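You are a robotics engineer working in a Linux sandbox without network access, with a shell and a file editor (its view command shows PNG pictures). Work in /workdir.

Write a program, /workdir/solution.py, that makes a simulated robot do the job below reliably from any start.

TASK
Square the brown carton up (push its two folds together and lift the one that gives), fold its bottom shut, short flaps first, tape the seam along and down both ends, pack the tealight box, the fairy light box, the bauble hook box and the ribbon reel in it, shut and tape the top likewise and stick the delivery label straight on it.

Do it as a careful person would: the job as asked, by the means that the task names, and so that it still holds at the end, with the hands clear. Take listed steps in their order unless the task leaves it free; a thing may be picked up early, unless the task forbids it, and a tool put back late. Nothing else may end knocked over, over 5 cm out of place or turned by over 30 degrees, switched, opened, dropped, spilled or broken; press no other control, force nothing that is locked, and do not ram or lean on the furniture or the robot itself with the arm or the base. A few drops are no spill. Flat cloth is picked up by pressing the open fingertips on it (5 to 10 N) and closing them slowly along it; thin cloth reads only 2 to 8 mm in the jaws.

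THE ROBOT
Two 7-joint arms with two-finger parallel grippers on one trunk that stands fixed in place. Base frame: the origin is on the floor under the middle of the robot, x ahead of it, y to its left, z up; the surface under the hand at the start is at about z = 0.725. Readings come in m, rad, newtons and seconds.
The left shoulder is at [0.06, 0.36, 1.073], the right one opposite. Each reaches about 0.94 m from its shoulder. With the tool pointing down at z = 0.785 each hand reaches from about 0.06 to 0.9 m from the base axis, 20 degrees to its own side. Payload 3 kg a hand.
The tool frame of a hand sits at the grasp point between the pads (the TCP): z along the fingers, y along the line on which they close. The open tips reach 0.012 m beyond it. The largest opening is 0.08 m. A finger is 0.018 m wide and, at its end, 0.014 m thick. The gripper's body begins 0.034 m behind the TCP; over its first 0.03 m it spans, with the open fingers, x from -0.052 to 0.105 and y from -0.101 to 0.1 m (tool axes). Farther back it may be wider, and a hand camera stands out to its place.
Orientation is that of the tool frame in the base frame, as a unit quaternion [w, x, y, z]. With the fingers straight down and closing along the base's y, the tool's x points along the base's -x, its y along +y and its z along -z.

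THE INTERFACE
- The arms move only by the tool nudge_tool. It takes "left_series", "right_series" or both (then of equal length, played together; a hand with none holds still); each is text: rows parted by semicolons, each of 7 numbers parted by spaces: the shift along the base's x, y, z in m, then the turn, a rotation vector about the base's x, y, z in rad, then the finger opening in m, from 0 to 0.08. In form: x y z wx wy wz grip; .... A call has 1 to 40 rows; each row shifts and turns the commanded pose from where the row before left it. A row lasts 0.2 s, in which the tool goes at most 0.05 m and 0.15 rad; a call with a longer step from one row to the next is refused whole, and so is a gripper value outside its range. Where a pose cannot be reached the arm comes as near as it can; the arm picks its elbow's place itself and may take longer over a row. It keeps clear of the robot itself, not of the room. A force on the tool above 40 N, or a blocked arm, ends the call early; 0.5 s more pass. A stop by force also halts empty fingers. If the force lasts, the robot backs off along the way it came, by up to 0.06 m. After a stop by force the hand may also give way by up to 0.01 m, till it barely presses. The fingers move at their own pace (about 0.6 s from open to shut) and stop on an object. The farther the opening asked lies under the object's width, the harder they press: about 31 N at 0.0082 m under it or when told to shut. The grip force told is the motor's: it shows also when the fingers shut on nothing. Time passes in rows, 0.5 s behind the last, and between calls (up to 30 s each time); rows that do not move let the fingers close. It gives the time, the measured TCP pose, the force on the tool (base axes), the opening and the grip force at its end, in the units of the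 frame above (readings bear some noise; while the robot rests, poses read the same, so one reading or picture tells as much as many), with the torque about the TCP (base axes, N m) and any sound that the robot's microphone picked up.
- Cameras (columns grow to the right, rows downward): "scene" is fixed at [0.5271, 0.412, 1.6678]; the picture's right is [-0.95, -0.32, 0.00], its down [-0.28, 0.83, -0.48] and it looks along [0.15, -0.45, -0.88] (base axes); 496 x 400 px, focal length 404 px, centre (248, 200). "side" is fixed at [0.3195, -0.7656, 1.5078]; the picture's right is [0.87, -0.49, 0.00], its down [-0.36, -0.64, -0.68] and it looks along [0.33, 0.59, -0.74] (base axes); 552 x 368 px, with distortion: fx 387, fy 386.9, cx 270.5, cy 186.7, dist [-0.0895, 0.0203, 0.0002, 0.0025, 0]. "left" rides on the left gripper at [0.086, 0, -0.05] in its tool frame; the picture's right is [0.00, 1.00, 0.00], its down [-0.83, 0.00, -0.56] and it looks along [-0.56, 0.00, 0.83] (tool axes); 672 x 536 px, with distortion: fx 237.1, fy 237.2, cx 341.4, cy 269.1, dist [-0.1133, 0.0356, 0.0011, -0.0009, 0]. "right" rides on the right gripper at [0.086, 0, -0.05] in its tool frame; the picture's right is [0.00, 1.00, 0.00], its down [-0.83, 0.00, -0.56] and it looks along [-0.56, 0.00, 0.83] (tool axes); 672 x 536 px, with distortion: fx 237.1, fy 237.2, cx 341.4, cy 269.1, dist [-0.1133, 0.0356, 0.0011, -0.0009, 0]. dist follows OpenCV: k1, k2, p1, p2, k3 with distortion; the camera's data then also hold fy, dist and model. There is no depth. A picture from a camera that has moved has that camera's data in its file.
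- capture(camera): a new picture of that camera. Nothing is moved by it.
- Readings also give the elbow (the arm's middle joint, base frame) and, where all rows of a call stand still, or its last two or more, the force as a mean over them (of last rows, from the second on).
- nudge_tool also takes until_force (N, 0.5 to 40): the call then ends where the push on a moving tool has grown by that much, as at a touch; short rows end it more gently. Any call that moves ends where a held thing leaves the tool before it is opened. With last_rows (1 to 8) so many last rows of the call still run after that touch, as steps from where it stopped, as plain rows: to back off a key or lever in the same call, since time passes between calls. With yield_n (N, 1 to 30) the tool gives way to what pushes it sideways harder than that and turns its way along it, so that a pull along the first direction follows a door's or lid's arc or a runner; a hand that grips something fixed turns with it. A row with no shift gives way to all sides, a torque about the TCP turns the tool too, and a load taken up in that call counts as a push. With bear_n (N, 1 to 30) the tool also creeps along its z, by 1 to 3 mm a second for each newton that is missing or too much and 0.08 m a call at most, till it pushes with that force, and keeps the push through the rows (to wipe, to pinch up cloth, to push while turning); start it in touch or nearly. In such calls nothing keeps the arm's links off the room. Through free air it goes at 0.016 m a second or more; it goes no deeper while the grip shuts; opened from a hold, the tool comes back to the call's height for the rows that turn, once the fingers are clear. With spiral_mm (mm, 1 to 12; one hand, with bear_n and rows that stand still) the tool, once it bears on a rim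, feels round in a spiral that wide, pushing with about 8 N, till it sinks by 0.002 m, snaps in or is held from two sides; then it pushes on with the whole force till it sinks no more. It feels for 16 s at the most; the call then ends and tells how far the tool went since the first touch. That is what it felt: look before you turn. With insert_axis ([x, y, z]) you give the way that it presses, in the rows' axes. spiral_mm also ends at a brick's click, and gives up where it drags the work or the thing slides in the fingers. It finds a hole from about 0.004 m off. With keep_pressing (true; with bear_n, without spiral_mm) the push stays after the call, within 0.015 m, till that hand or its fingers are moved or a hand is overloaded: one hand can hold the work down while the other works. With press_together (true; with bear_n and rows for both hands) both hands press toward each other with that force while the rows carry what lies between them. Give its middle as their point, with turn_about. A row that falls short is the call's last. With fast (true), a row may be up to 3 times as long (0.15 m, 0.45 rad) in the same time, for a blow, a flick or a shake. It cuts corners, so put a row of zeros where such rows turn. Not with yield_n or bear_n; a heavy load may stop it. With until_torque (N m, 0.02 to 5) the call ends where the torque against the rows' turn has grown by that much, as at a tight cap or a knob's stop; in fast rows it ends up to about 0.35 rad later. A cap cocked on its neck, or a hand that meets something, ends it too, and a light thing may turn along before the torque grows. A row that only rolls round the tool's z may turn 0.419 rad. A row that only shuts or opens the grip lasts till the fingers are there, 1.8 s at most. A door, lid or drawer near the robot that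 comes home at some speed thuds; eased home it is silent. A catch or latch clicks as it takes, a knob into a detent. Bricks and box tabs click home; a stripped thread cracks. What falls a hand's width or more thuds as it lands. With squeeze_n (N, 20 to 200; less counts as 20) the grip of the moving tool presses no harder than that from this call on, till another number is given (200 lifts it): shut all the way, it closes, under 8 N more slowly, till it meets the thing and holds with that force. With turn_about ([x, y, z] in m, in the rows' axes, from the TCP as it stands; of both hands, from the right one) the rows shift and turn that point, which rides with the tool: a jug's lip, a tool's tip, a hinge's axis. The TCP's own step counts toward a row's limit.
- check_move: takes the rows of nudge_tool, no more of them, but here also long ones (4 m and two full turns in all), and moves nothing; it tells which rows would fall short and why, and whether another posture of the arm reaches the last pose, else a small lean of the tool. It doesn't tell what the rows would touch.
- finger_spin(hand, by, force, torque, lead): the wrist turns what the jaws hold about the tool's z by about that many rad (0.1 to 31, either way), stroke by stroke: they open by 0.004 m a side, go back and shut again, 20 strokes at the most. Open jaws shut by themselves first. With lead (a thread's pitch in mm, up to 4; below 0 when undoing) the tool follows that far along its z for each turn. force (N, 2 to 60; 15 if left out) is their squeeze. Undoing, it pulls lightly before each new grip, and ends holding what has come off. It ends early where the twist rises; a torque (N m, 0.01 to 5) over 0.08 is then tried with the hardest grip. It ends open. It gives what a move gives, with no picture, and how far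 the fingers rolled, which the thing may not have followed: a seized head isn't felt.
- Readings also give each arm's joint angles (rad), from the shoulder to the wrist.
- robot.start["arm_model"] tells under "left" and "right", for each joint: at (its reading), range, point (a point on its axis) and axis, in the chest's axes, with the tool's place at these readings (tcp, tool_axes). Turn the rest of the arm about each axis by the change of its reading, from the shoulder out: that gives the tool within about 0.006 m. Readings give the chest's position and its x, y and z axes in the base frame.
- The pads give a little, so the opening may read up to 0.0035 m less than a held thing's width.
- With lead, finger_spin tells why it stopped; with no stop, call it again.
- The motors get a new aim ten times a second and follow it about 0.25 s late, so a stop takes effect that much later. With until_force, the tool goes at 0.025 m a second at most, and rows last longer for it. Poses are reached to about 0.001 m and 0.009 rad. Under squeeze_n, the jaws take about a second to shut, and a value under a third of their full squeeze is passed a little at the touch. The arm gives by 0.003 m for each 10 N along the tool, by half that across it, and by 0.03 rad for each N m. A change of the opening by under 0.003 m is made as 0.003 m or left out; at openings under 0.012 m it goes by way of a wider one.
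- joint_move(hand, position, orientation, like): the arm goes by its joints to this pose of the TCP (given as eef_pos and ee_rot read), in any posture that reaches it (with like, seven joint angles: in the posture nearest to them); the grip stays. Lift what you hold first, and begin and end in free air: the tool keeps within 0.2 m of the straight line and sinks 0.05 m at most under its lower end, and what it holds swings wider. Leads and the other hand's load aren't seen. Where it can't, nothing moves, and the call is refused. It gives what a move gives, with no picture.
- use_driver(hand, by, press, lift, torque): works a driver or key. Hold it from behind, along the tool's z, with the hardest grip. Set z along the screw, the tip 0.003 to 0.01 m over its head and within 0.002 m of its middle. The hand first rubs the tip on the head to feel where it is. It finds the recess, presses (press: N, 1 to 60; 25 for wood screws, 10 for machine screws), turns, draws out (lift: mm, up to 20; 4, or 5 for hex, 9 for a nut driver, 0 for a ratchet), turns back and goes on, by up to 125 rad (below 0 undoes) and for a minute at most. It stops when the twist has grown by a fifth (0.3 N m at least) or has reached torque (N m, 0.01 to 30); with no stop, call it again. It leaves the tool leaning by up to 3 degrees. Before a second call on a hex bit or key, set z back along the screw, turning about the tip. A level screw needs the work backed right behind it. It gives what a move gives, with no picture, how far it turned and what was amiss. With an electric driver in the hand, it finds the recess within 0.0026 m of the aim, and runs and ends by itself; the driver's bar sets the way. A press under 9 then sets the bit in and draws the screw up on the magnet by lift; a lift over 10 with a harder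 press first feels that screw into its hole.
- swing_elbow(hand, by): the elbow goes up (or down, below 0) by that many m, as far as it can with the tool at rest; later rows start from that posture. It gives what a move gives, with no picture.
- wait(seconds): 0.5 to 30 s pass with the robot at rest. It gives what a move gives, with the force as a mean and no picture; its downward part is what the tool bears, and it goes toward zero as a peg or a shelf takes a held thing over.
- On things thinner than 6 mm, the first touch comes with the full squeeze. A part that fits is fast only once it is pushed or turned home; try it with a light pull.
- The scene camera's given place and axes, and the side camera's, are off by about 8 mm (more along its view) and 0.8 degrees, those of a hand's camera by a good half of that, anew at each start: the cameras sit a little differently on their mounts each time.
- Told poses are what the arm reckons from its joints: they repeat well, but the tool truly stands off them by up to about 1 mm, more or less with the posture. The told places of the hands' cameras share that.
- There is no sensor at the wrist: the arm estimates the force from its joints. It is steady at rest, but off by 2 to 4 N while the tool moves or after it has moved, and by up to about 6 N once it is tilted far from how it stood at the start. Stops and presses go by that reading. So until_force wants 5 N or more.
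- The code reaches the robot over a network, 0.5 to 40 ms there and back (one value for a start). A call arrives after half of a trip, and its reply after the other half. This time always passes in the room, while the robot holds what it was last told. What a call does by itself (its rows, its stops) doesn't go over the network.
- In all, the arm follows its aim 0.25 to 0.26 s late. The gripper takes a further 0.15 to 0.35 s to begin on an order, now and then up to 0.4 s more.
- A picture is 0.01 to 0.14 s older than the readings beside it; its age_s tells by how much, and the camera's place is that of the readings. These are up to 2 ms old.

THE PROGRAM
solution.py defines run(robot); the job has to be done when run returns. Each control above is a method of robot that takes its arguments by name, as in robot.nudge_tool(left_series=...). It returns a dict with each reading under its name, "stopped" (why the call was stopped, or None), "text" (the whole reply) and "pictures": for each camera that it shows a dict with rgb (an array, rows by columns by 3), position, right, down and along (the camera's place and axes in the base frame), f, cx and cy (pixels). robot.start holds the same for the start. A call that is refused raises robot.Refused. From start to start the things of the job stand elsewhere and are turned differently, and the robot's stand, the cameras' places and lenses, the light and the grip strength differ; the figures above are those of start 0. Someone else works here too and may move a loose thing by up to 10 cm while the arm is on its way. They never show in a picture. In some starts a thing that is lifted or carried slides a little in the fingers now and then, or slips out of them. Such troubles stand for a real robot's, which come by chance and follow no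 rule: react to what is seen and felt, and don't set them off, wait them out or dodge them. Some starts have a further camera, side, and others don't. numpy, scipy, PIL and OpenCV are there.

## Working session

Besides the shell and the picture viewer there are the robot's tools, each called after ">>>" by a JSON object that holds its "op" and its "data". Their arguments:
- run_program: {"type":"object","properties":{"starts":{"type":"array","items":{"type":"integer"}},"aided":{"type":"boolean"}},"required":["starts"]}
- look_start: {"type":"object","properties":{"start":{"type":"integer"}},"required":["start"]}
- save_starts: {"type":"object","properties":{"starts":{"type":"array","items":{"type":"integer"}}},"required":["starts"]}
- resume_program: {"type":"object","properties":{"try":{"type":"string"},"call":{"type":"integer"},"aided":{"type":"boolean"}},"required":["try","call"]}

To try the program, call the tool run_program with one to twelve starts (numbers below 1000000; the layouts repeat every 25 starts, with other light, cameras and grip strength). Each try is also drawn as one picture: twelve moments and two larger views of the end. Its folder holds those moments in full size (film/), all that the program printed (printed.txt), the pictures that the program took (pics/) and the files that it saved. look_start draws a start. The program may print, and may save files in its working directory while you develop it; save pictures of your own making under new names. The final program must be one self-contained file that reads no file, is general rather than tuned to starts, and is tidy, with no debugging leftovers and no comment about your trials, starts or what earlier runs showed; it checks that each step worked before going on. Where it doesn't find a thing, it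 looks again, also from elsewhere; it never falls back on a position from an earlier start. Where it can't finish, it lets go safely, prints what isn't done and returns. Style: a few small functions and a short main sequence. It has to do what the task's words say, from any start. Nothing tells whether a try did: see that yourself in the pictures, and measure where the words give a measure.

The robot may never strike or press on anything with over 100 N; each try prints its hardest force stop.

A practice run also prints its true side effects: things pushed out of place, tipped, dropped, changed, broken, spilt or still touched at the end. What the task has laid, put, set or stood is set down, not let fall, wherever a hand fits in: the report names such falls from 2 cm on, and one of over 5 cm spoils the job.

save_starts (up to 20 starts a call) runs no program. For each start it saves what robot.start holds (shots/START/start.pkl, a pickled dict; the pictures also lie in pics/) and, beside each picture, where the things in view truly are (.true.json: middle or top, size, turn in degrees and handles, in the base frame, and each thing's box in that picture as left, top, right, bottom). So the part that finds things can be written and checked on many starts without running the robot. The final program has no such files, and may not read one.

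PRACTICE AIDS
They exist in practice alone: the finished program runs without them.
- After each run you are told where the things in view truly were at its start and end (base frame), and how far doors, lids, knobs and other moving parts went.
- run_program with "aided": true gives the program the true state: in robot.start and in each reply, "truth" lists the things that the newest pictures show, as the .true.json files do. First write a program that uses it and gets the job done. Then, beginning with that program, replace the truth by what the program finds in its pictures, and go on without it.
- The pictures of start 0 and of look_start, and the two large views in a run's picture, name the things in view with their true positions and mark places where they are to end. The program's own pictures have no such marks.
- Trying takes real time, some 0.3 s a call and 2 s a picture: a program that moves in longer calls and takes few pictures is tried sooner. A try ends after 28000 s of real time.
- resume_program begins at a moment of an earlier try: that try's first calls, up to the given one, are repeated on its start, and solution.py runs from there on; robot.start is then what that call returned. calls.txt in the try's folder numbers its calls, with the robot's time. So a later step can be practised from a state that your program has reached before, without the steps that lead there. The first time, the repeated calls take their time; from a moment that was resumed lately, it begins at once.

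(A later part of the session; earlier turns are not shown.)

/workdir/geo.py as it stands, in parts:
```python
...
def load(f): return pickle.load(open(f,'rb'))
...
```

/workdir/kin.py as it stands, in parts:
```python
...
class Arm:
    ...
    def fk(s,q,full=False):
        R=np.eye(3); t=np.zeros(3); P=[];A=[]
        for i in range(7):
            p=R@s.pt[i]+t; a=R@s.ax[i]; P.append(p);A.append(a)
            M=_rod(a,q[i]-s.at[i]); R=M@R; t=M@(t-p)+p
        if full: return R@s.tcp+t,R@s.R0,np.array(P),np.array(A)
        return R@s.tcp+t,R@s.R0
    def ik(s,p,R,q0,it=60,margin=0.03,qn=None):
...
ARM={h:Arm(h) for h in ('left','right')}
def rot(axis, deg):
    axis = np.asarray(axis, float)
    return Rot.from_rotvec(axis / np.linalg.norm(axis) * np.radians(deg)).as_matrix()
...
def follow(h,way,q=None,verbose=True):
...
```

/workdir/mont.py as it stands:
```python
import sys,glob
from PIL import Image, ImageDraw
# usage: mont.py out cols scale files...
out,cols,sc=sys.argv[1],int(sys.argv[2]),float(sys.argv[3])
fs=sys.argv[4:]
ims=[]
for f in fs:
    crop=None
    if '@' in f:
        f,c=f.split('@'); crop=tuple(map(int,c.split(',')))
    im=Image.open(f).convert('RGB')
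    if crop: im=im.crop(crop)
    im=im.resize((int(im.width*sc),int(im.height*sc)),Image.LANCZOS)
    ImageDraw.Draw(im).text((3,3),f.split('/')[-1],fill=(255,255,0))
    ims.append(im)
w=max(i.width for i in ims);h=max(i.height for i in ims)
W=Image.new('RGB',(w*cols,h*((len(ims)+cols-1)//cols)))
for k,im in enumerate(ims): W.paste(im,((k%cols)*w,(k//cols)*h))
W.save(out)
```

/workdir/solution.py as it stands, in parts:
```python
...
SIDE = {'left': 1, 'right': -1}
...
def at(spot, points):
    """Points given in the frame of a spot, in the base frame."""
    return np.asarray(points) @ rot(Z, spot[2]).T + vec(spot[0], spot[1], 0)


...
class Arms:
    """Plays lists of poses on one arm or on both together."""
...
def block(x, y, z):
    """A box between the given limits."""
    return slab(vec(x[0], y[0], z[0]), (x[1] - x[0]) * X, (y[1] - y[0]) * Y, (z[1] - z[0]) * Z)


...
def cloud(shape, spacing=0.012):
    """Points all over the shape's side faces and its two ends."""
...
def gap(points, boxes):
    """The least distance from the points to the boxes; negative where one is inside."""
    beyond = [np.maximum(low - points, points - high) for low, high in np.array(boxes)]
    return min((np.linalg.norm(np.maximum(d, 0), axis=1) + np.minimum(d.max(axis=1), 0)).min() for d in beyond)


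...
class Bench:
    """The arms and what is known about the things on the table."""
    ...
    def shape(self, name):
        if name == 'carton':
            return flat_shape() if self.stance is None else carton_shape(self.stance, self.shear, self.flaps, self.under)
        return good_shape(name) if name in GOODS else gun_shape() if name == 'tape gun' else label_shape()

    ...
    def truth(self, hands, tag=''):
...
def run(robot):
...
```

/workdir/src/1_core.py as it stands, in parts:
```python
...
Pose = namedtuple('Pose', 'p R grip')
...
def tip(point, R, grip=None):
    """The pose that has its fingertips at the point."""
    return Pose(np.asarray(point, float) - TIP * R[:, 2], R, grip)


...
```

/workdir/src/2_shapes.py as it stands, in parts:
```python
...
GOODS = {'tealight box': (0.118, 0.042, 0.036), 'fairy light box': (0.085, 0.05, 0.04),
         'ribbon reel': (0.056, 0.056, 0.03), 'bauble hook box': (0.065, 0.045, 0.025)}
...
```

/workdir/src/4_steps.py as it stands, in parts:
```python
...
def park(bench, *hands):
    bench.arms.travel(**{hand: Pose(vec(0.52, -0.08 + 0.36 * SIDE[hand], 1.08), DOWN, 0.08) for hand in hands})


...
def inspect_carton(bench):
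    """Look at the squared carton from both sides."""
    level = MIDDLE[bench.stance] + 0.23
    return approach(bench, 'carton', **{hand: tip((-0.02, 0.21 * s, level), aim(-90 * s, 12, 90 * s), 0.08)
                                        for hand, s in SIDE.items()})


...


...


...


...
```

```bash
        raise Trouble('the hands did not meet the carton')
    high = [vec(point[0], 0, TABLE + 0.225) for point in (first, last)]
    arms.move(spot, **both(clasp, high[:1], [0], [-0.0035]), step=0.02)
    arms.move(WORK, **both(clasp, [high[1], last + 0.015 * Z], [90, 90], [-0.0035] * 2), step=0.02, turn=6)
    print('   turned', arms.force('left'), arms.force('right'))
    arms.move(WORK, **both(clasp, [last - 0.0005 * Z] * 2, [90, 90], [-0.0035, 0.015]), step=0.005)
    arms.move(WORK, **both(clasp, [last + 0.03 * Z], [90], [0.07]))
    bench.stance, bench.spot['carton'] = bench.stance + 1, WORK.copy()
    if bench.stance == ON_OTHER_END:
        bench.flaps, bench.under = bench.under, bench.flaps
    inspect_carton(bench)


# ---------------------------------------------------------------- flaps

def rim(bench):
    """The height of the long flaps' creases."""
    return MIDDLE[bench.stance] + HEIGHT / 2


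def on_flap(bench, out, angle, radius, R, grip, inside=False):
    """The fingertips against a flap that stands at the angle (0 upright, 90 shut), so far from its crease."""
    is_long = abs(out[1])
    crease = out * (WIDTH if is_long else LENGTH) / 2 + (rim(bench) - (0 if is_long else STEP)) * Z
    face = (out * cos(angle) + Z * sin(angle)) * (-1 if inside else 1)
    bulk = FINGER * abs(face @ R[:, 0]) + (0.012 + grip / 2) * abs(face @ R[:, 1]) + (0 if inside else CARD / 2)
    return tip(crease + radius * (Z * cos(angle) - out * sin(angle)) + bulk * face, R, grip)


def from_side(side, lean):
    return aim(-90 * side, lean, 90 * side)


def from_end(side):
    """The left hand works the near short flap and the right hand the far one."""
    return aim(0, 25, 180) if side > 0 else aim(180, 5, 180)


def sweep(bench, pose_of, first, last, back, hold):
    """Both hands swing a pair of flaps, so that their pushes cancel, and hold them until the creases have set."""
    arms = bench.arms
    spot = approach(bench, 'carton', **{hand: shifted(pose_of(s, first), 0.09 * Z) for hand, s in SIDE.items()})
    arms.move(spot, **both(pose_of, [first]))
    arms.move(spot, **both(pose_of, np.linspace(first, last, 18)[1:]), step=0.012)
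    print('   swept', arms.force('left'), arms.force('right'))
    arms.wait(hold)
    arms.move(spot, **both(pose_of, np.linspace(last, back, 6)[1:]), step=0.02)
    arms.move(**{hand: [shifted(arms.goal[hand], 0.09 * Z)] for hand in SIDE})


def spread_long_flaps(bench):
    sweep(bench, lambda s, angle: on_flap(bench, s * Y, angle, 0.062, from_side(s, 10), 0.04, True), 25, -100, -35, 3)


def spread_short_flaps(bench):
    sweep(bench, lambda s, angle: on_flap(bench, -s * X, angle, 0.06, from_end(s), 0, True), 20, -85, -25, 5)


def fold_short_flaps(bench, first):
    def push(side, angle):
        return on_flap(bench, -side * X, angle, np.interp(angle, (20, 115), (0.058, 0.045)), from_end(side), 0)
    sweep(bench, push, first, 108, 35, 15)


def fold_long_flaps(bench):
    """The right hand keeps both short flaps down until the left has folded a long one over them."""
    arms = bench.arms

    def push(side, angle, lean=45):
        return on_flap(bench, side * Y, angle, np.interp(angle, (30, 90), (0.059, 0.045)), from_side(side, lean), 0.05)

    def beside(side):
        return [shifted(push(side, -62), vec(0, 0.05 * side, 0.06)), shifted(push(side, -62), vec(0, 0.02 * side, -0.004))]

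    hold = tip((0, -0.045, rim(bench) - 0.002), aim(90), 0.08)
    spot = approach(bench, 'carton', left=shifted(beside(1)[0], 0.06 * Z), right=shifted(hold, 0.12 * Z))
    arms.move(spot, right=[shifted(hold, 0.055 * Z)], left=beside(1))
    arms.move(spot, right=[hold], step=0.01)
    print('   hold', arms.force('right'))
    arms.move(spot, left=[push(1, angle) for angle in range(-62, 59, 6)], step=0.01)
    arms.move(spot, right=[shifted(hold, 0.1 * Z), shifted(beside(-1)[0], 0.06 * Z), *beside(-1)])
    arms.move(spot, left=[push(1, angle, np.interp(angle, (58, 90), (45, 8))) for angle in range(62, 91, 4)], step=0.01)
    arms.shift('left', -0.004 * Z, step=0.003)
    print('   A down', arms.force('left'))
    arms.move(spot, right=[push(-1, angle) for angle in range(-62, 95, 6)], step=0.01)
    arms.wait(8)
    arms.move(spot, **both(lambda s, angle: push(s, angle, 8 if s > 0 else 45), range(90, 19, -10)), step=0.012)
    arms.move(**{hand: [shifted(arms.goal[hand], vec(0, 0.06 * s, 0.08))] for hand, s in SIDE.items()})


def shut_flaps(bench, short_from):
    fold_short_flaps(bench, short_from)
    inspect_carton(bench)
    fold_long_flaps(bench)
    inspect_carton(bench)


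# ---------------------------------------------------------------- tape

def take_gun(bench):
    arms = bench.arms
    grasp = Pose(HANDLE, DOWN, 0.06)
    spot = approach(bench, 'tape gun', right=shifted(grasp, 0.14 * Z))
    arms.move(spot, right=[shifted(grasp, 0.04 * Z), grasp], step=0.03)
    arms.grip('right', 0, squeeze_n=200)
    arms.shift('right', 0.02 * Z, step=0.02)
    arms.shift('right', 0.18 * Z)
    print('   gun', arms.width('right'), arms.force('right'), arms.readings['right_moment'])


def put_gun_back(bench):
    arms = bench.arms
    spot, grasp = bench.spot['tape gun'], Pose(HANDLE, DOWN, None)
    arms.move(turn=6, right=[shifted(arms.goal['right'], (rim(bench) + 0.26 - arms.goal['right'].p[2]) * Z)])
    arms.move(WORK, right=[with_gun((-0.03, -0.3, rim(bench) + 0.03), 0)], turn=6)
    arms.move(spot, right=[shifted(grasp, 0.22 * Z), shifted(grasp, 0.02 * Z)], turn=6)
    arms.move(spot, right=[shifted(grasp, 0.0005 * Z)], step=0.005)
    arms.grip('right', 0.06)
    arms.shift('right', 0.15 * Z)
    bench.look('tape gun', 'right')


def with_gun(point, tilt):
    """The pose that has the gun's roller at the point, its nose swung from straight down toward the robot."""
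    R = rot(Y, tilt) @ aim(-90, 90, -90)
    return Pose(np.asarray(point, float) - R @ DOWN @ (ROLLER - HANDLE), R, None)


def run_tape(bench):
    """Up the far wall, along the seam and down the near wall, while the left hand holds the flaps shut."""
    arms = bench.arms
    top, end = rim(bench) + CARD / 2, LENGTH / 2 + CARD
    R = aim(0, 12, 180)

    def press(angle):
        radius = np.interp(angle, (35, 90), (0.058, 0.05))
        half = WIDTH / 2 - radius * sin(angle) + CARD / 2 * cos(angle)
        return tip((-0.05, 0, rim(bench) + radius * cos(angle) + CARD / 2 * sin(angle)), R, min(0.08, 2 * half))

    def roll(step, *path):
        arms.move(spot, right=[with_gun((x, 0, top + z), tilt) for x, z, tilt in path], step=step)
        print('   roll', path[-1], arms.force('right'), arms.readings['right_moment'][1], arms.width('right'), arms.heard)
        arms.heard = ''

    arms.move(bench.spot['carton'], right=[with_gun((end + 0.02, -0.26, top + 0.05), 10)], turn=6)
    spot = approach(bench, 'carton', left=shifted(press(35), 0.07 * Z))
    arms.move(spot, left=[press(35)])
    arms.move(spot, left=[press(angle) for angle in range(40, 91, 5)], step=0.006)
    arms.shift('left', -0.008 * Z, step=0.003)
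    print('   pressed', arms.force('left'))
    arms.move(spot, right=[with_gun((end + 0.035, y, top + z), 10) for y, z in ((-0.12, 0.045), (0, 0.025), (0, -0.05))])
    roll(0.005, (end + 0.005, -0.05, 10))
    roll(0.005, (end + 0.005, 0, 10))
    roll(0.004, *[(end + 0.005 * cos(a), 0.011 * sin(a), 10) for a in (30, 60, 90)], (end - 0.005, 0.01, 5), (end - 0.015, 0.007, -5))
    roll(0.005, (end - 0.04, 0.007, -15))
    arms.move(spot, left=[shifted(press(90), 0.05 * Z), tip((-0.05, 0.22, top + 0.09), R)])
    roll(0.008, (0, 0.007, -20), (0.008 - end, 0.008, -20))
    steady = tip((0.06, 0.05, top - 0.004), from_side(1, 12), 0.04)
    arms.move(spot, left=[shifted(steady, vec(0, 0.15, 0.08)), shifted(steady, 0.06 * Z), shifted(steady, 0.014 * Z)])
    arms.move(spot, left=[steady], step=0.004)
    print('   steady', arms.force('left'))
    roll(0.004, (-end, 0.011, -20), (-end - 0.006, 0.01, -35), (-end - 0.012, 0.006, -50), (-end - 0.012, -0.002, -50), (-end - 0.005, -0.004, -50))
    roll(0.005, (-end - 0.005, -0.05, -50))
    roll(0.005, (-end - 0.005, -0.05, -40), (-end - 0.009, -0.05, -30))
    roll(0.005, (-end - 0.05, -0.05, -30))
    arms.move(spot, left=[shifted(steady, 0.1 * Z)])
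    park(bench, 'left')


def tape(bench):
    take_gun(bench)
    run_tape(bench)
    put_gun_back(bench)
    inspect_carton(bench)


# ---------------------------------------------------------------- goods

# Where each good goes: how far from its middle it is held and with what lean it is picked up;
# then the fingertips in the carton, the lean about the jaws' line and the lean along the carton.
Slot = namedtuple('Slot', 'offset pick_lean point lean tilt')
SLOTS = {'tealight box': Slot(0.03, 8, (0.029, -0.026, TABLE + 0.057), 22, 19),
         'fairy light box': Slot(0.025, 3, (-0.031, -0.024, TABLE + 0.058), 22, -19),
         'ribbon reel': Slot(0, 20, (0, -0.034, TABLE + 0.066), 20, 0),
         'bauble hook box': Slot(0, 3, (0, 0.024, TABLE + 0.062), 3, 0)}
Grasp = namedtuple('Grasp', 'hand pose width')


def grasp_on(name, hand, turn, lean, tilt=0, offset=0, depth=0.011):
    """A pinch on the top of a good, in its own frame, with the hand camera raised by the lean."""
    length, width, height = GOODS[name]
    width = length if turn % 180 == 90 else width
    R = rot(Z, turn) @ rot(X, tilt) @ aim(0, lean)
    point = rot(Z, turn) @ vec(-offset, 0, TABLE + height - depth)
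    return Grasp(hand, tip(point, R, min(0.08, width + 0.026)), width)


def stretch(hand, pose):
    """The distance from the shoulder to the wrist."""
    return np.linalg.norm(pose.p - 0.21 * pose.R[:, 2] - SHOULDER * (1, SIDE[hand], 1))


def feasible(grasps, spot, others):
    """Those of the grasps on a good at the spot that are within reach and have room, with that room."""
    for grasp in grasps:
        pose = placed(spot, grasp.pose)
        twist = swing_and_twist(grasp.hand, pose.R)[3] * SIDE[grasp.hand]
        if stretch(grasp.hand, pose) < 0.775 and -215 < twist < 95:
            room = hand_gap(pose, others)
            if room > 0.002:
                yield grasp, min(room, 0.012)


def turns_for(name, quarters):
    length, width, _ = GOODS[name]
    return range(0, 360, 20 if length == width else 90 if quarters and length < 0.07 else 180)


def packing_grasps(name):
    return [grasp_on(name, 'left', turn, SLOTS[name].pick_lean, offset=SLOTS[name].offset) for turn in turns_for(name, False)]


def carrying_grasps(name):
    """All kinds of grasp, the plainest first."""
    depth = GOODS[name][2] / 2
    return [grasp_on(name, hand, turn, lean, tilt, depth=depth) for tilt in (0, 12, -12) for lean in (0, 15, 25, 35, 45)
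            for hand in SIDE for turn in turns_for(name, True)]


def obstacles(bench, name):
    """Points on all other things, and on whatever may stand behind the goods."""
    back = max(0.9, at(bench.spot[name], cloud(good_shape(name)))[:, 0].max()) + 0.02
    board = slab(vec(back, bench.spot[name][1] - 0.2, TABLE), 0.4 * Y, vec(0.1, 0, 0.25), 0.001 * X)
    return np.concatenate([bench.points(name), cloud([board], 0.02)])


def choose_grasp(bench, name, grasps):
    spot = bench.spot[name]
    options = sorted(feasible(grasps, spot, obstacles(bench, name)), key=lambda option: -option[1])
    for grasp, _ in options[:12]:
        pose = placed(spot, grasp.pose)
        if bench.arms.reaches(grasp.hand, bench.arms.route(grasp.hand, pose, 0.98)):
            return grasp
    return None


def pick(bench, name, grasp):
    arms, hand = bench.arms, grasp.hand
    spot = approach(bench, name, 0.98, **{hand: shifted(grasp.pose, 0.1 * Z)})
    arms.move(spot, **{hand: [shifted(grasp.pose, 0.03 * Z), grasp.pose]}, step=0.025)
    arms.grip(hand, 0, squeeze_n=25)
    arms.shift(hand, 0.05 * Z, step=0.025)
    print('   picked', name, arms.width(hand), grasp.width)
    if abs(arms.width(hand) - grasp.width) > 0.006:
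        raise Trouble(f'the {name} is not in the hand')


def free_spot(bench, name, grasp):
    """A spot on the table that the carrying hand reaches and from which the good can be packed."""
    others, here = bench.points(name), bench.spot[name]
    length, width, _ = GOODS[name]
    outline = [((-length / 2, -width / 2, 0), (length / 2, width / 2, 2))]
    spots = [vec(x, y, here[2] + turn) for x in np.arange(0.58, 0.8, 0.03) for y in np.arange(0.1, 0.37, 0.03)
             for turn in range(-90, 91, 30)]
    for spot in sorted(spots, key=lambda spot: apart(spot, here) - 0.5 * spot[1]):
        if gap(seen_from(spot, others), outline) > 0.025 and all(
                any(room > 0.008 for _, room in feasible(grasps, spot, others)) for grasps in ([grasp], packing_grasps(name))):
            return spot
    return None


def bring_near(bench, name):
    """Move a good that cannot be packed from where it lies."""
    arms = bench.arms
    if any(feasible(packing_grasps(name), bench.spot[name], obstacles(bench, name))):
        return
    grasp = choose_grasp(bench, name, carrying_grasps(name))
    if grasp is None:
        raise Trouble(f'the {name} cannot be gripped')
    hand = grasp.hand
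    level = grasp._replace(pose=grasp.pose)
    goal = free_spot(bench, name, level)
    print('   bring', name, hand, swing_and_twist(hand, placed(bench.spot[name], grasp.pose).R).round(), goal)
    if goal is None:
        raise Trouble(f'there is no room for the {name}')
    park(bench, 'left' if hand == 'right' else 'right')
    pick(bench, name, grasp)
    arms.travel(goal, TABLE + 0.12, **{hand: shifted(level.pose, 0.012 * Z, 0)})
    arms.shift(hand, -0.02 * Z, until_force=6, step=0.004)
    arms.grip(hand, grasp.pose.grip)
    arms.shift(hand, 0.12 * Z)
    bench.spot[name] = goal
    print('   now at', bench.look(name, hand).round(3))


def pack(bench, name):
    arms, slot = bench.arms, SLOTS[name]
    bring_near(bench, name)
    grasp = choose_grasp(bench, name, packing_grasps(name))
    if grasp is None:
        raise Trouble(f'the {name} cannot be gripped')
    pick(bench, name, grasp)
    pose = tip(slot.point, rot(Y, -slot.tilt) @ aim(90, slot.lean, 90))
    spot = approach(bench, 'carton', 0.98, left=shifted(pose, 0.17 * Z))
    arms.move(spot, left=[shifted(pose, 0.04 * Z)], step=0.03)
    arms.move(spot, left=[pose], step=0.01)
    print('   in', arms.force('left'), {k: bench.truth(['left'], 'held').get(name, {}).get(k) for k in ('centre',)}, bench.T.get(name, {}).get('foot_top_z'))
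    arms.grip('left', grasp.width + 0.014)
    arms.move(spot, left=[shifted(pose, 0.04 * Z)], step=0.015)
    arms.move(spot, left=[shifted(pose, 0.17 * Z)])
    t = bench.truth(['left'], 'packed').get(name)
    print('   packed', t and (seen_from(spot, t['centre']).round(3), t['yaw'], t['tilt'], t['foot_top_z']), arms.heard); arms.heard = ''
    del bench.spot[name]


# ---------------------------------------------------------------- label

def flat_hand(point, slope, grip=None):
    """Fingers one above the other, pointing along x and down by the slope."""
    return tip(point, aim(90, 90 - slope, 180), grip)


def peel_label(bench):
    arms = bench.arms
    end = vec(-LABEL[0] / 2, 0, FEEDER)
    spot = approach(bench, 'label', right=flat_hand(end + (-0.04, 0, 0.11), 55, 0.03))
    arms.move(spot, right=[flat_hand(end + (-0.03, 0, 0), 33)])
    arms.move(spot, right=[flat_hand(end + (0.014, 0, 0), 33), flat_hand(end + (0.019, 0, 0.007), 33)], step=0.008)
    arms.grip('right', 0, squeeze_n=200)
    arms.move(spot, right=[flat_hand(end + (-0.002, 0, 0.08), 33)], step=0.005)
    arms.move(spot, right=[flat_hand(end + (-0.03, 0, 0.16), 33)], step=0.02)
    t = bench.truth(['right'], 'label held').get('delivery label')
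    print('   label', arms.width('right'), t and (seen_from(spot, t['centre']).round(3), t['yaw'], t['tilt']))


def stick_label(bench):
    arms = bench.arms
    top, strip = rim(bench) + CARD / 2, LABEL[0] / 3
    far = vec(LABEL[0] / 2 - 0.02, 0.03, top)

    def lay(share):
        slopes = vec(52 * (1 - share) ** 2, 46 * (1 - share), 35 + 15 * share)
        back = vec(strip, strip, 0.02) @ np.c_[-cos(slopes), 0 * slopes, sin(slopes)]
        return flat_hand(far + back, slopes[2])

    pin = tip(far + (-0.012, 0.022, 0.002), aim(90, 70, 90), 0)
    arms.travel(bench.spot['carton'], top + 0.15, right=shifted(lay(0), 0.05 * Z))
    spot = approach(bench, 'carton', left=shifted(pin, vec(0, 0.12, 0.05)))
    arms.move(spot, right=[lay(0)], step=0.02)
    arms.move(spot, right=[lay(share) for share in np.linspace(0.125, 1, 8)], step=0.004)
    bench.truth(SIDE, 'laid')
    arms.move(spot, left=[shifted(pin, 0.025 * Z)], step=0.03)
    arms.move(spot, left=[pin], step=0.004)
    print('   pinned', arms.force('left'))
    arms.grip('right', 0.008)
    arms.move(spot, right=[shifted(lay(1), vec(-0.03, 0, 0.018)), shifted(lay(1), vec(-0.07, 0, 0.065))], step=0.005)
    bench.truth(SIDE, 'let go')
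    arms.move(spot, left=[shifted(pin, 0.03 * Z), shifted(pin, vec(0, 0.15, 0.08))])
    park(bench, 'left')
    dab = tip(far * (0, 1, 1), aim(0), 0.035)
    arms.travel(spot, top + 0.1, right=shifted(dab, vec(far[0] - strip / 2, 0, 0.03)))
    for k in range(3):
        x = far[0] - strip * (k + 0.5)
        arms.move(spot, right=[shifted(dab, vec(x, 0, z)) for z in (0.03, 0.008)], step=0.02)
        arms.move(spot, right=[shifted(dab, vec(x, 0, z)) for z in (-0.004, -0.004)], step=0.004)
        print('   dab', arms.force('right'))
        arms.shift('right', 0.034 * Z)
    inspect_carton(bench)
    t = bench.T.get('delivery label')
    print('   label', t and (seen_from(bench.spot['carton'], t['centre']).round(3), t['yaw'], t['tilt'], t['foot_top_z']))


E
cat > mk.sh <<'E'
#!/bin/bash
# mk.sh sight main
cd /workdir; cat src/1_core.py src/2_shapes.py src/3_${1:-truth}.py src/4_steps.py src/5_${2:-dev}.py > solution.py; python3 -m py_compile solution.py && wc -l solution.py
E
chmod +x mk.sh
cat > src/5_dev.py <<'E'
def run(robot):
    np.set_printoptions(suppress=True, linewidth=200)
    bench = Bench(robot)
    def stage(f, *a):
        print(f'== {f.__name__} {a} t={bench.arms.readings["time"]}'); f(bench, *a)
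    bench.survey()
    stage(make_room)
    for name in GOODS: stage(bring_near, name)
    stage(open_up)
    stage(roll_over)
    stage(spread_long_flaps)
    stage(shut_flaps, -15)
    stage(tape)
    stage(roll_over)
    stage(roll_over)
    stage(spread_long_flaps)
    stage(spread_short_flaps)
    inspect_carton(bench)
    park(bench, 'right')
    for name in GOODS: stage(pack, name)
    stage(shut_flaps, -58)
    stage(tape)
    stage(peel_label)
    stage(stick_label)
    park(bench, 'left', 'right')
E
./mk.sh
```

```text
896 solution.py
```

```bash
cd /workdir; cat > dry.py <<'E'
"""dry.py start... : plays solution.py kinematically with the true start layout"""
import sys, json, glob, pickle, os, numpy as np, importlib.util, traceback
from kin import *
sp=importlib.util.spec_from_file_location('sol','/workdir/solution.py'); m=importlib.util.module_from_spec(sp); sp.loader.exec_module(m)
def segd(a,b,c,d):
    t=np.linspace(0,1,7)[:,None]; P=a+t*(b-a); Q=c+t*(d-c)
    return np.linalg.norm(P[:,None]-Q[None],axis=2).min()
HP=None
def hand_pts():
    global HP
    if HP is None: HP=m.cloud([m.block(*zip(lo,hi)) for lo,hi in m.HAND],0.02)
    return HP
def where():
    return '/'.join(f'{f.name}:{f.lineno}' for f in traceback.extract_stack() if f.filename.endswith('solution.py') and f.name not in('move','shift','stage','run','grip','travel'))
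class Fake:
    Refused=Exception
    def __init__(s,n):
        S=pickle.load(open(f'/workdir/shots/{n}/start.pkl','rb'))
        s.q={h:np.array(S[h+'_joint angles']) for h in ARM}; s.cmd={h:ARM[h].fk(s.q[h]) for h in ARM}; s.g={h:0.08 for h in ARM}; s.n=0; s.t=0; s.start=s.read(); s.bench=None; s.width=None
    def read(s,text=''):
        o={'stopped':None,'text':text,'truth':[], 'time':round(s.t)}
        for h in ARM:
            p,R=s.cmd[h]; x,y,z,w=Rot.from_matrix(R).as_quat()
            o.update({h+'_eef_pos':list(p),h+'_ee_rot':[w,x,y,z],h+'_ft_force':[0,8*m.SIDE[h],0],h+'_moment':[0,0,0],h+'_width':s.g[h],h+'_finger_force':0,h+'_joint angles':list(s.q[h])})
        return o
    def rows(s,k): return {h:[np.array(r.split(),float) for r in k[h+'_series'].split(';')] for h in ARM if h+'_series' in k}
    def nudge_tool(s,**k):
        s.n+=1; rows=s.rows(k); worst={}; near=(9,); low=(9,); hit=(9,)
        n=len(next(iter(rows.values()))); s.t+=n*.2+.5
        assert n<=40
        b=s.bench; others={nm:m.at(sp,m.cloud(b.shape(nm),0.02)) for nm,sp in b.spot.items() if nm!='carton'} if b else {}
        for i in range(n):
            for h in rows:
                v=rows[h][i]; assert np.linalg.norm(v[:3])<=.05 and np.linalg.norm(v[3:6])<=.15,(v,where())
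                p,R=s.cmd[h]; p=p+v[:3]*(0.4 if 'until_force' in k else 1); R=Rot.from_rotvec(v[3:6]).as_matrix()@R; s.cmd[h]=(p,R); s.g[h]=v[6]
                s.q[h],e=ARM[h].ik(p,R,s.q[h])
                if e>worst.get(h,(0.001,))[0]: worst[h]=(e,p.round(3),s.q[h].round(2))
            if i%3==0 or i==n-1:
                J={h:ARM[h].fk(s.q[h],True)[2] for h in ARM}
                W={h:hand_pts()@s.cmd[h][1].T+s.cmd[h][0] for h in ARM}
                d=m.gap((W['left']-s.cmd['right'][0])@s.cmd['right'][1],m.HAND)
                L={h:[J[h][3],J[h][5],J[h][6],s.cmd[h][0]-0.13*s.cmd[h][1][:,2]] for h in ARM}
                d2=min(segd(a,b_,c,e_) for a,b_ in zip(L['left'],L['left'][1:]) for c,e_ in zip(L['right'],L['right'][1:]))-0.13
                near=min(near,(round(min(d,d2),3),round(d,3),round(d2,3)))
                for h in rows:
                    low=min(low,(round(W[h][:,2].min()-.725,3),h))
                    for nm,P in others.items(): hit=min(hit,(round(m.gap((P-s.cmd[h][0])@s.cmd[h][1],m.HAND),3),h,nm))
        for h,w in worst.items(): print(f'!! {where()} {h} short {w[0]:.3f} at',*w[1:])
        if near[0]<0.03: print('!! arms near',near,where())
        if low[0]<0.012: print('!! low',low,where())
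        if hit[0]<0.008: print('!! hit',hit,where())
        return s.read()
    def check_move(s,**k):
        for h,rows in s.rows(k).items():
            p,R=s.cmd[h]; way=[]
            for v in rows: p=p+v[:3]; R=Rot.from_rotvec(v[3:6]).as_matrix()@R; way.append((p,R))
            q,w=follow(h,way,s.q[h].copy(),False)
            if w>0.001: return {'text':'short'}
        return {'text':'every row is in reach'}
    def wait(s,seconds): s.t+=seconds; return s.read()
def layout(n):
    T={}
    for f in glob.glob(f'/workdir/shots/{n}/pics/*.true.json'):
        for t in json.load(open(f))['things']: T[t['name']]=t
    return T
def go(n,quiet):
    f=Fake(n); T=layout(n); V=m.vec
    def survey(b):
        f.bench=b
        c=T['brown carton']; yaw=c['yaw']+90
        b.spot['carton']=V(*(np.array(c['centre'])+m.rot(Z,yaw)@V(0,-.075,0))[:2],yaw)
        for nm in m.GOODS: b.spot[nm]=V(*T[nm]['centre'][:2],T[nm]['yaw'])
        g=T.get('red tape gun',{'centre':[.74,c['centre'][1]-.36],'yaw':5}); b.spot['tape gun']=V(*g['centre'][:2],g['yaw'])
        l=T['delivery label']; b.spot['label']=V(*l['centre'][:2],l['yaw']+90)
    def look(b,name,*h,**k):
        if name=='carton' and b.stance is None and getattr(b,'dragged',None) is not None: b.spot[name]=b.dragged
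        return b.spot[name]
    mv=m.Arms.move0=getattr(m.Arms,'move0',m.Arms.move)
    def move(a,spot=(0,0,0),**k):
        if 'bear_n' in k and f.bench.stance is None: s0=f.bench.spot['carton']; f.bench.dragged=s0+(spot-s0)/1.08
        return mv(a,spot,**k)
    m.Arms.move=move
    m.Bench.survey=survey; m.Bench.look=look; m.Bench.truth=lambda b,*a:{}; m.Bench.T={}
    pk=m.pick0=getattr(m,'pick0',m.pick)
    def pick(b,name,g):
        m.Arms.width=lambda a,h:g.width; pk(b,name,g)
    m.pick=pick
    if quiet: m.print=lambda *a,**k: print(*a) if str(a[0]).startswith(('   bring','   drag')) else None
    try: m.run(f)
    except m.Trouble as e: print('TROUBLE',e)
    print('start',n,'done',f.n,'calls',round(f.t),'s')
if __name__=='__main__':
    for n in sys.argv[1:]: go(int(n),len(sys.argv)>2)
E
time python3 dry.py 18 2>&1 | grep -v "^   \(open\|roll\|swept\)" | cut -c1-200; wc -l src/*
```

```text
== make_room () t=0
   drag goal [ 0.64 -0.14  4.  ] room 0.035 got [ 0.64 -0.14  4.  ]
== bring_near ('tealight box',) t=8
== bring_near ('fairy light box',) t=8
== bring_near ('ribbon reel',) t=8
== bring_near ('bauble hook box',) t=8
== open_up () t=8
   bent [0 8 0] [ 0 -8  0]
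!! low (np.float64(0.007), 'right') open_up:470/follow_folds:450
== roll_over () t=68
   clasp [0 8 0] [ 0 -8  0]
   turned [0 8 0] [ 0 -8  0]
== spread_long_flaps () t=93
!! arms near (np.float64(-0.007), np.float64(0.002), np.float64(-0.007)) spread_long_flaps:551/sweep:541/approach:384
!! arms near (np.float64(-0.007), np.float64(0.002), np.float64(-0.007)) spread_long_flaps:551/sweep:542
!! arms near (np.float64(0.006), np.float64(0.015), np.float64(0.006)) spread_long_flaps:551/sweep:543
== shut_flaps (-15,) t=105
!! arms near (np.float64(0.002), np.float64(0.042), np.float64(0.002)) shut_flaps:591/fold_short_flaps:561/sweep:543
!! arms near (np.float64(0.001), np.float64(0.042), np.float64(0.001)) shut_flaps:591/fold_short_flaps:561/sweep:546
!! arms near (np.float64(0.015), np.float64(0.087), np.float64(0.015)) shut_flaps:591/fold_short_flaps:561/sweep:547
!! arms near (np.float64(0.012), np.float64(0.087), np.float64(0.012)) shut_flaps:592/inspect_carton:394/approach:384
   hold [ 0 -8  0]
!! arms near (np.float64(0.026), np.float64(0.026), np.float64(0.027)) shut_flaps:593/fold_long_flaps:579
!! arms near (np.float64(0.029), np.float64(0.029), np.float64(0.03)) shut_flaps:593/fold_long_flaps:580
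   A down [0 8 0]
!! arms near (np.float64(0.022), np.float64(0.022), np.float64(0.026)) shut_flaps:593/fold_long_flaps:584
!! arms near (np.float64(0.022), np.float64(0.022), np.float64(0.027)) shut_flaps:593/fold_long_flaps:586
== tape () t=171
   gun 0.0 [ 0 -8  0] [0, 0, 0]
   pressed [0 8 0]
!! arms near (np.float64(-0.005), np.float64(-0.005), np.float64(0.053)) tape:671/run_tape:654/roll:640
!! arms near (np.float64(-0.005), np.float64(-0.005), np.float64(0.044)) tape:671/run_tape:655
   steady [0 8 0]
== roll_over () t=262
   clasp [0 8 0] [ 0 -8  0]
   turned [0 8 0] [ 0 -8  0]
== roll_over () t=291
   clasp [0 8 0] [ 0 -8  0]
   turned [0 8 0] [ 0 -8  0]
== spread_long_flaps () t=317
!! arms near (np.float64(-0.007), np.float64(0.002), np.float64(-0.007)) spread_long_flaps:551/sweep:541/approach:384
!! arms near (np.float64(-0.007), np.float64(0.002), np.float64(-0.007)) spread_long_flaps:551/sweep:542
!! arms near (np.float64(0.006), np.float64(0.015), np.float64(0.006)) spread_long_flaps:551/sweep:543
== spread_short_flaps () t=329
!! arms near (np.float64(0.018), np.float64(0.046), np.float64(0.018)) spread_short_flaps:555/sweep:541/approach:384
== pack ('tealight box',) t=353
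   picked tealight box 0.042 0.042
   in [0 8 0] {'centre': None} None
   packed None 
== pack ('fairy light box',) t=371
   picked fairy light box 0.05 0.05
   in [0 8 0] {'centre': None} None
   packed None 
== pack ('ribbon reel',) t=389
   picked ribbon reel 0.056 0.056
   in [0 8 0] {'centre': None} None
   packed None 
== pack ('bauble hook box',) t=418
   picked bauble hook box 0.045 0.045
   in [0 8 0] {'centre': None} None
   packed None 
== shut_flaps (-58,) t=439
!! arms near (np.float64(0.014), np.float64(0.043), np.float64(0.014)) shut_flaps:591/fold_short_flaps:561/sweep:543
!! arms near (np.float64(0.013), np.float64(0.042), np.float64(0.013)) shut_flaps:591/fold_short_flaps:561/sweep:546
   hold [ 0 -8  0]
!! arms near (np.float64(0.026), np.float64(0.026), np.float64(0.027)) shut_flaps:593/fold_long_flaps:579
!! arms near (np.float64(0.029), np.float64(0.029), np.float64(0.03)) shut_flaps:593/fold_long_flaps:580
   A down [0 8 0]
!! arms near (np.float64(0.022), np.float64(0.022), np.float64(0.026)) shut_flaps:593/fold_long_flaps:584
!! arms near (np.float64(0.022), np.float64(0.022), np.float64(0.027)) shut_flaps:593/fold_long_flaps:586
== tape () t=507
   gun 0.045 [ 0 -8  0] [0, 0, 0]
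!! tape:671/run_tape:644 right short 0.020 at [ 0.807 -0.419  1.06 ] [-2.83 -1.43  1.74  1.26  2.83  2.35  1.58]
   pressed [0 8 0]
!! tape:671/run_tape:650 right short 0.008 at [ 0.814 -0.385  1.059] [-2.83 -1.43  1.76  1.19  2.83  2.3   1.59]
!! arms near (np.float64(-0.005), np.float64(-0.005), np.float64(0.027)) tape:671/run_tape:654/roll:640
!! arms near (np.float64(-0.005), np.float64(-0.005), np.float64(0.026)) tape:671/run_tape:655
   steady [0 8 0]
== peel_label () t=599
   label 0.045 None
== stick_label () t=611
!! arms near (np.float64(0.008), np.float64(0.008), np.float64(0.068)) stick_label:851
!! arms near (np.float64(0.01), np.float64(0.01), np.float64(0.069)) stick_label:852
   pinned [0 8 0]
!! arms near (np.float64(0.022), np.float64(0.022), np.float64(0.072)) stick_label:854
!! arms near (np.float64(0.025), np.float64(0.025), np.float64(0.075)) stick_label:855
   dab [ 0 -8  0]
   dab [ 0 -8  0]
   dab [ 0 -8  0]
   label None
start 18 done 228 calls 666 s
  189 src/1_core.py
  108 src/2_shapes.py
   76 src/3_truth.py
  498 src/4_steps.py
   25 src/5_dev.py
  896 total
real	0m5.514s
user	0m5.533s
sys	0m0.096s
```

```bash
cd /workdir; python3 - <<'E'
import re
s=open('src/4_steps.py').read()
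s=s.replace("from_side(s, 10), 0.04, True), 25, -100, -35, 3)","from_side(s, 18), 0.04, True), 12, -100, -35, 3)")
s=s.replace("from_end(s), 0, True), 20, -85","from_end(s), 0, True), 12, -85")
s=s.replace("return tip((-0.05, 0, rim(bench) + radius","return tip((-0.058, 0, rim(bench) + radius")
open('src/4_steps.py','w').write(s)
E
cat > src/5_dev.py <<'E'
import base64, pickle, traceback
RESUME = None
STOP = None
class Counting:
    def __init__(s, robot): s.robot, s.n, s.start, s.Refused = robot, 0, robot.start, robot.Refused
    def __getattr__(s, k):
        def f(**a):
            s.n += 1; return getattr(s.robot, k)(**a)
        return f

def run(robot):
    np.set_printoptions(suppress=True, linewidth=200)
    robot = Counting(robot); first = 0
    if RESUME and 'left_eef_pos' not in robot.start: robot.start = robot.wait(seconds=0.5)
    bench = Bench(robot)
    if RESUME:
        st = pickle.loads(base64.b64decode(RESUME)); first = st.pop('index'); robot.n += st.pop('calls')
        bench.arms.goal = {h: Pose(*g) for h, g in st.pop('goal').items()}; bench.__dict__.update(st)
    def survey(bench): bench.survey()
    def ready(bench): inspect_carton(bench); park(bench, 'right')
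    def done(bench): park(bench, 'left', 'right')
    plan = [(survey,), (make_room,), *[(bring_near, n) for n in GOODS], (open_up,), (roll_over,), (spread_long_flaps,), (shut_flaps, -15), (tape,),
            (roll_over,), (roll_over,), (spread_long_flaps,), (spread_short_flaps,), (ready,), *[(pack, n) for n in GOODS], (shut_flaps, -58), (tape,), (peel_label,), (stick_label,), (done,)]
    for k, (f, *a) in list(enumerate(plan))[first:STOP]:
        st = {n: v for n, v in bench.__dict__.items() if n not in ('robot', 'arms', 'T')}
        pickle.dump(dict(st, index=k, calls=robot.n, goal={h: tuple(g) for h, g in bench.arms.goal.items()}), open(f'stage{k:02d}.pkl', 'wb'))
        print(f'== {k} {f.__name__} {a or ""} call {robot.n} t={bench.arms.readings["time"]}')
        try: f(bench, *a)
        except Trouble as e:
            print('TROUBLE', str(e)[:300], [f'{t.name}:{t.lineno}' for t in traceback.extract_tb(e.__traceback__)]); bench.truth(SIDE, 'trouble'); return
E
cat > mk.sh <<'E'
#!/bin/bash
# mk.sh sight main [run stage [stop]]
cd /workdir; cat src/1_core.py src/2_shapes.py src/3_${1:-truth}.py src/4_steps.py src/5_${2:-dev}.py > solution.py
python3 - "$@" <<'P'
import sys,base64,pickle,glob
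a=sys.argv[1:]; s=open('/workdir/solution.py').read()
if len(a)>3 and a[2]!='-':
    f=glob.glob(f'/workdir/runs/{a[2]}*/stage{int(a[3]):02d}.pkl')[0]; b=open(f,'rb').read()
    s=s.replace('RESUME = None','RESUME = '+repr(base64.b64encode(b))); print('resume',f.split('/')[-2],'call',pickle.loads(b)['calls'])
if len(a)>4: s=s.replace('STOP = None','STOP = '+a[4])
open('/workdir/solution.py','w').write(s)
P
python3 -m py_compile solution.py && wc -l solution.py
E
./mk.sh; sed -i "s/if __name__=='__main__':\n    for n/X/; s/^def go(n,quiet):/os.makedirs('\/tmp\/fk',exist_ok=True); os.chdir('\/tmp\/fk')\ndef go(n,quiet):/" dry.py; python3 dry.py 18 18 2>&1 | grep "spread\|TROU\|Err\|done" | cut -c1-200 | head
```

```text
901 solution.py
!! arms near (np.float64(0.025), np.float64(0.097), np.float64(0.025)) spread_short_flaps:555/sweep:541/approach:384/f:879
start 18 done 228 calls 666 s
!! arms near (np.float64(0.025), np.float64(0.097), np.float64(0.025)) spread_short_flaps:555/sweep:541/approach:384/f:879
start 18 done 228 calls 666 s
```

>>> {"op": "run_program", "data": {"starts": [18], "aided": true}}

```text
start 18: the program ran to its end; ended at 24 s after 29 calls; force stops 1, the hardest at 40 N; side effects: none; picture: runs/041_start18/film.png
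truly, at the start (base frame, m): brown carton middle [0.701, -0.12, 0.727], turned -90.0 degrees; tealight box middle [0.569, 0.19, 0.743], turned 88.0 degrees; brown carton inside top [0.656, -0.12, 0.803], turned -90.0 degrees; fairy light box middle [0.695, 0.219, 0.745], turned -19.0 degrees; bauble hook box middle [0.781, 0.293, 0.737], turned -85.0 degrees; ribbon reel middle [0.818, 0.058, 0.74], turned 21.0 degrees; delivery label middle [0.801, -0.645, 0.8], turned -90.0 degrees; brown carton back bottom flap middle [0.612, -0.27, 0.736], turned to 0.0 degrees (shut 90.0, open 0.0); brown carton front bottom flap middle [0.612, -0.12, 0.727], turned to 0.0 degrees (shut 90.0, open 0.0); brown carton left bottom flap middle [0.616, -0.085, 0.733], turned to 0.0 degrees (shut 90.0, open 0.0); brown carton back wall middle [0.701, -0.27, 0.736], turned to 178.0 degrees (shut 90.0, open 0.0); brown carton left wall middle [0.701, -0.085, 0.733], turned to 2.0 degrees (shut 90.0, open 0.0); brown carton back top flap middle [0.79, -0.27, 0.736], turned to 0.0 degrees (shut 90.0, open 0.0); brown carton front top flap middle [0.79, -0.12, 0.727], turned to 0.0 degrees (shut 90.0, open 0.0); brown carton left top flap middle [0.786, -0.085, 0.733], turned to 0.0 degrees (shut 90.0, open 0.0)
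truly, at the end (base frame, m): tealight box middle [0.569, 0.19, 0.743], turned 88.0 degrees; brown carton inside top [0.614, -0.068, 0.803], turned -96.0 degrees; fairy light box middle [0.695, 0.219, 0.745], turned -19.0 degrees; bauble hook box middle [0.781, 0.293, 0.737], turned -85.0 degrees; ribbon reel middle [0.818, 0.058, 0.74], turned 21.0 degrees; delivery label middle [0.801, -0.645, 0.8], turned -90.0 degrees; brown carton left wall middle [0.662, -0.038, 0.733], turned to 2.0 degrees (shut 90.0, open 0.0); brown carton left top flap middle [0.746, -0.046, 0.733], turned to 0.0 degrees (shut 90.0, open 0.0); brown carton left bottom flap middle [0.577, -0.029, 0.733], turned to 0.0 degrees (shut 90.0, open 0.0); brown carton back wall middle [0.643, -0.222, 0.736], turned to 178.0 degrees (shut 90.0, open 0.0); brown carton back bottom flap middle [0.555, -0.213, 0.736], turned to 0.0 degrees (shut 90.0, open 0.0); brown carton front top flap middle [0.747, -0.082, 0.727], turned to 0.0 degrees (shut 90.0, open 0.0); brown carton back top flap middle [0.732, -0.231, 0.736], turned to 0.0 degrees (shut 90.0, open 0.0); brown carton front bottom flap middle [0.57, -0.064, 0.727], turned to 0.1 degrees (shut 90.0, open 0.0); red tape gun middle [0.725, -0.483, 0.754], turned 5.0 degrees; label feeder middle [0.827, -0.645, 0.762], turned -90.0 degrees
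truly, parts that move: brown carton back bottom flap turns from 90 (shut) to 0 (open) degrees: 0 at the start, 0 to 0 on the way, 0 at the end; brown carton front bottom flap turns from 90 (shut) to 0 (open) degrees: 0 at the start, 0 to 0.1 on the way, 0.1 at the end; brown carton left bottom flap turns from 90 (shut) to 0 (open) degrees: 0 at the start, 0 to 0 on the way, 0 at the end; brown carton back wall turns from 90 (shut) to 0 (open) degrees: 178 at the start, 178 to 178 on the way, 178 at the end; brown carton left wall turns from 90 (shut) to 0 (open) degrees: 2 at the start, 2 to 2 on the way, 2 at the end; brown carton back top flap turns from 90 (shut) to 0 (open) degrees: 0 at the start, 0 to 0 on the way, 0 at the end; brown carton front top flap turns from 90 (shut) to 0 (open) degrees: 0 at the start, 0 to 0 on the way, 0 at the end; brown carton left top flap turns from 90 (shut) to 0 (open) degrees: 0 at the start, 0 to 0 on the way, 0 at the end
== 0 survey  call 0 t=0.0
== 1 make_room  call 12 t=8.4
   drag goal [ 0.64 -0.14  4.  ] room 0.035 got [ 0.651 -0.147 -6.   ]
== 2 bring_near ['tealight box'] call 21 t=17.8
== 3 bring_near ['fairy light box'] call 21 t=17.8
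== 4 bring_near ['ribbon reel'] call 21 t=17.8
== 5 bring_near ['bauble hook box'] call 21 t=17.8
== 6 open_up  call 21 t=17.8
TROUBLE stopped in row 4 (left hand): the force on the tool passed its limit at 40 N (the readings are from after the stop); the commanded pose is now the measured one ['run:899', 'open_up:458', 'move:168']
```

```bash
cd /workdir; r=$(ls -d runs/* | tail -1); cut -c1-200 $r/printed.txt
```

```text
== 0 survey  call 0 t=0.0
== 1 make_room  call 12 t=8.4
   drag goal [ 0.64 -0.14  4.  ] room 0.035 got [ 0.651 -0.147 -6.   ]
== 2 bring_near ['tealight box'] call 21 t=17.8
== 3 bring_near ['fairy light box'] call 21 t=17.8
== 4 bring_near ['ribbon reel'] call 21 t=17.8
== 5 bring_near ['bauble hook box'] call 21 t=17.8
== 6 open_up  call 21 t=17.8
TROUBLE stopped in row 4 (left hand): the force on the tool passed its limit at 40 N (the readings are from after the stop); the commanded pose is now the measured one ['run:899', 'open_up:458', 'move
```

```bash
cd /workdir; cat > lk.py <<'E'
"""lk.py out cols scale run:idx[:cam][@crop]... montage of look pickles"""
import sys,glob,pickle,cv2,os,subprocess
fs=[]
for a in sys.argv[4:]:
    crop=''
    if '@' in a: a,crop=a.split('@'); crop='@'+crop
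    r,i,*c=a.split(':'); L=sorted(glob.glob(f'runs/{r}*/look*.pkl')); f=L[int(i)] if i.startswith('-') else [x for x in L if f'look{int(i):03d}' in x][0]
    d=pickle.load(open(f,'rb'))
    for cam in c or d['pics']:
        o=f'/tmp/{os.path.basename(f)[4:-4]}_{cam}.png'; cv2.imwrite(o,d['pics'][cam]['rgb'][...,::-1]); fs.append(o+crop)
subprocess.run(['python3','mont.py',*sys.argv[1:4],*fs])
E
python3 lk.py v/a.png 3 0.75 041:-2 041:-1; python3 -c "
import pickle,glob
d=pickle.load(open(sorted(glob.glob('runs/041*/look*.pkl'))[-1],'rb')); print(d['readings'])"
```

```text
{'left_eef_pos': [0.672, 0.0538, 0.7397], 'left_ee_rot': [-0.098, -0.663, 0.737, -0.088], 'left_ft_force': [0.6, 1.1, -1.5], 'left_moment': [-0.13, 0.02, -0.23], 'left_width': 0.0501, 'left_finger_force': 0.0, 'left_joint angles': [0.326, 0.892, 0.122, 1.653, 0.307, 0.545, 1.604], 'left_elbow': [0.3381, 0.255, 1.2079], 'right_eef_pos': [0.6299, -0.3489, 0.7393], 'right_ee_rot': [-0.087, 0.739, 0.661, 0.098], 'right_ft_force': [0.0, 0.4, 0.4], 'right_moment': [-0.17, 0.11, 0.13], 'right_width': 0.0501, 'right_finger_force': 0.1, 'right_joint angles': [0.002, 0.672, 0.005, 2.063, 0.623, 0.452, 1.117], 'right_elbow': [0.3209, -0.3589, 1.269]}
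```

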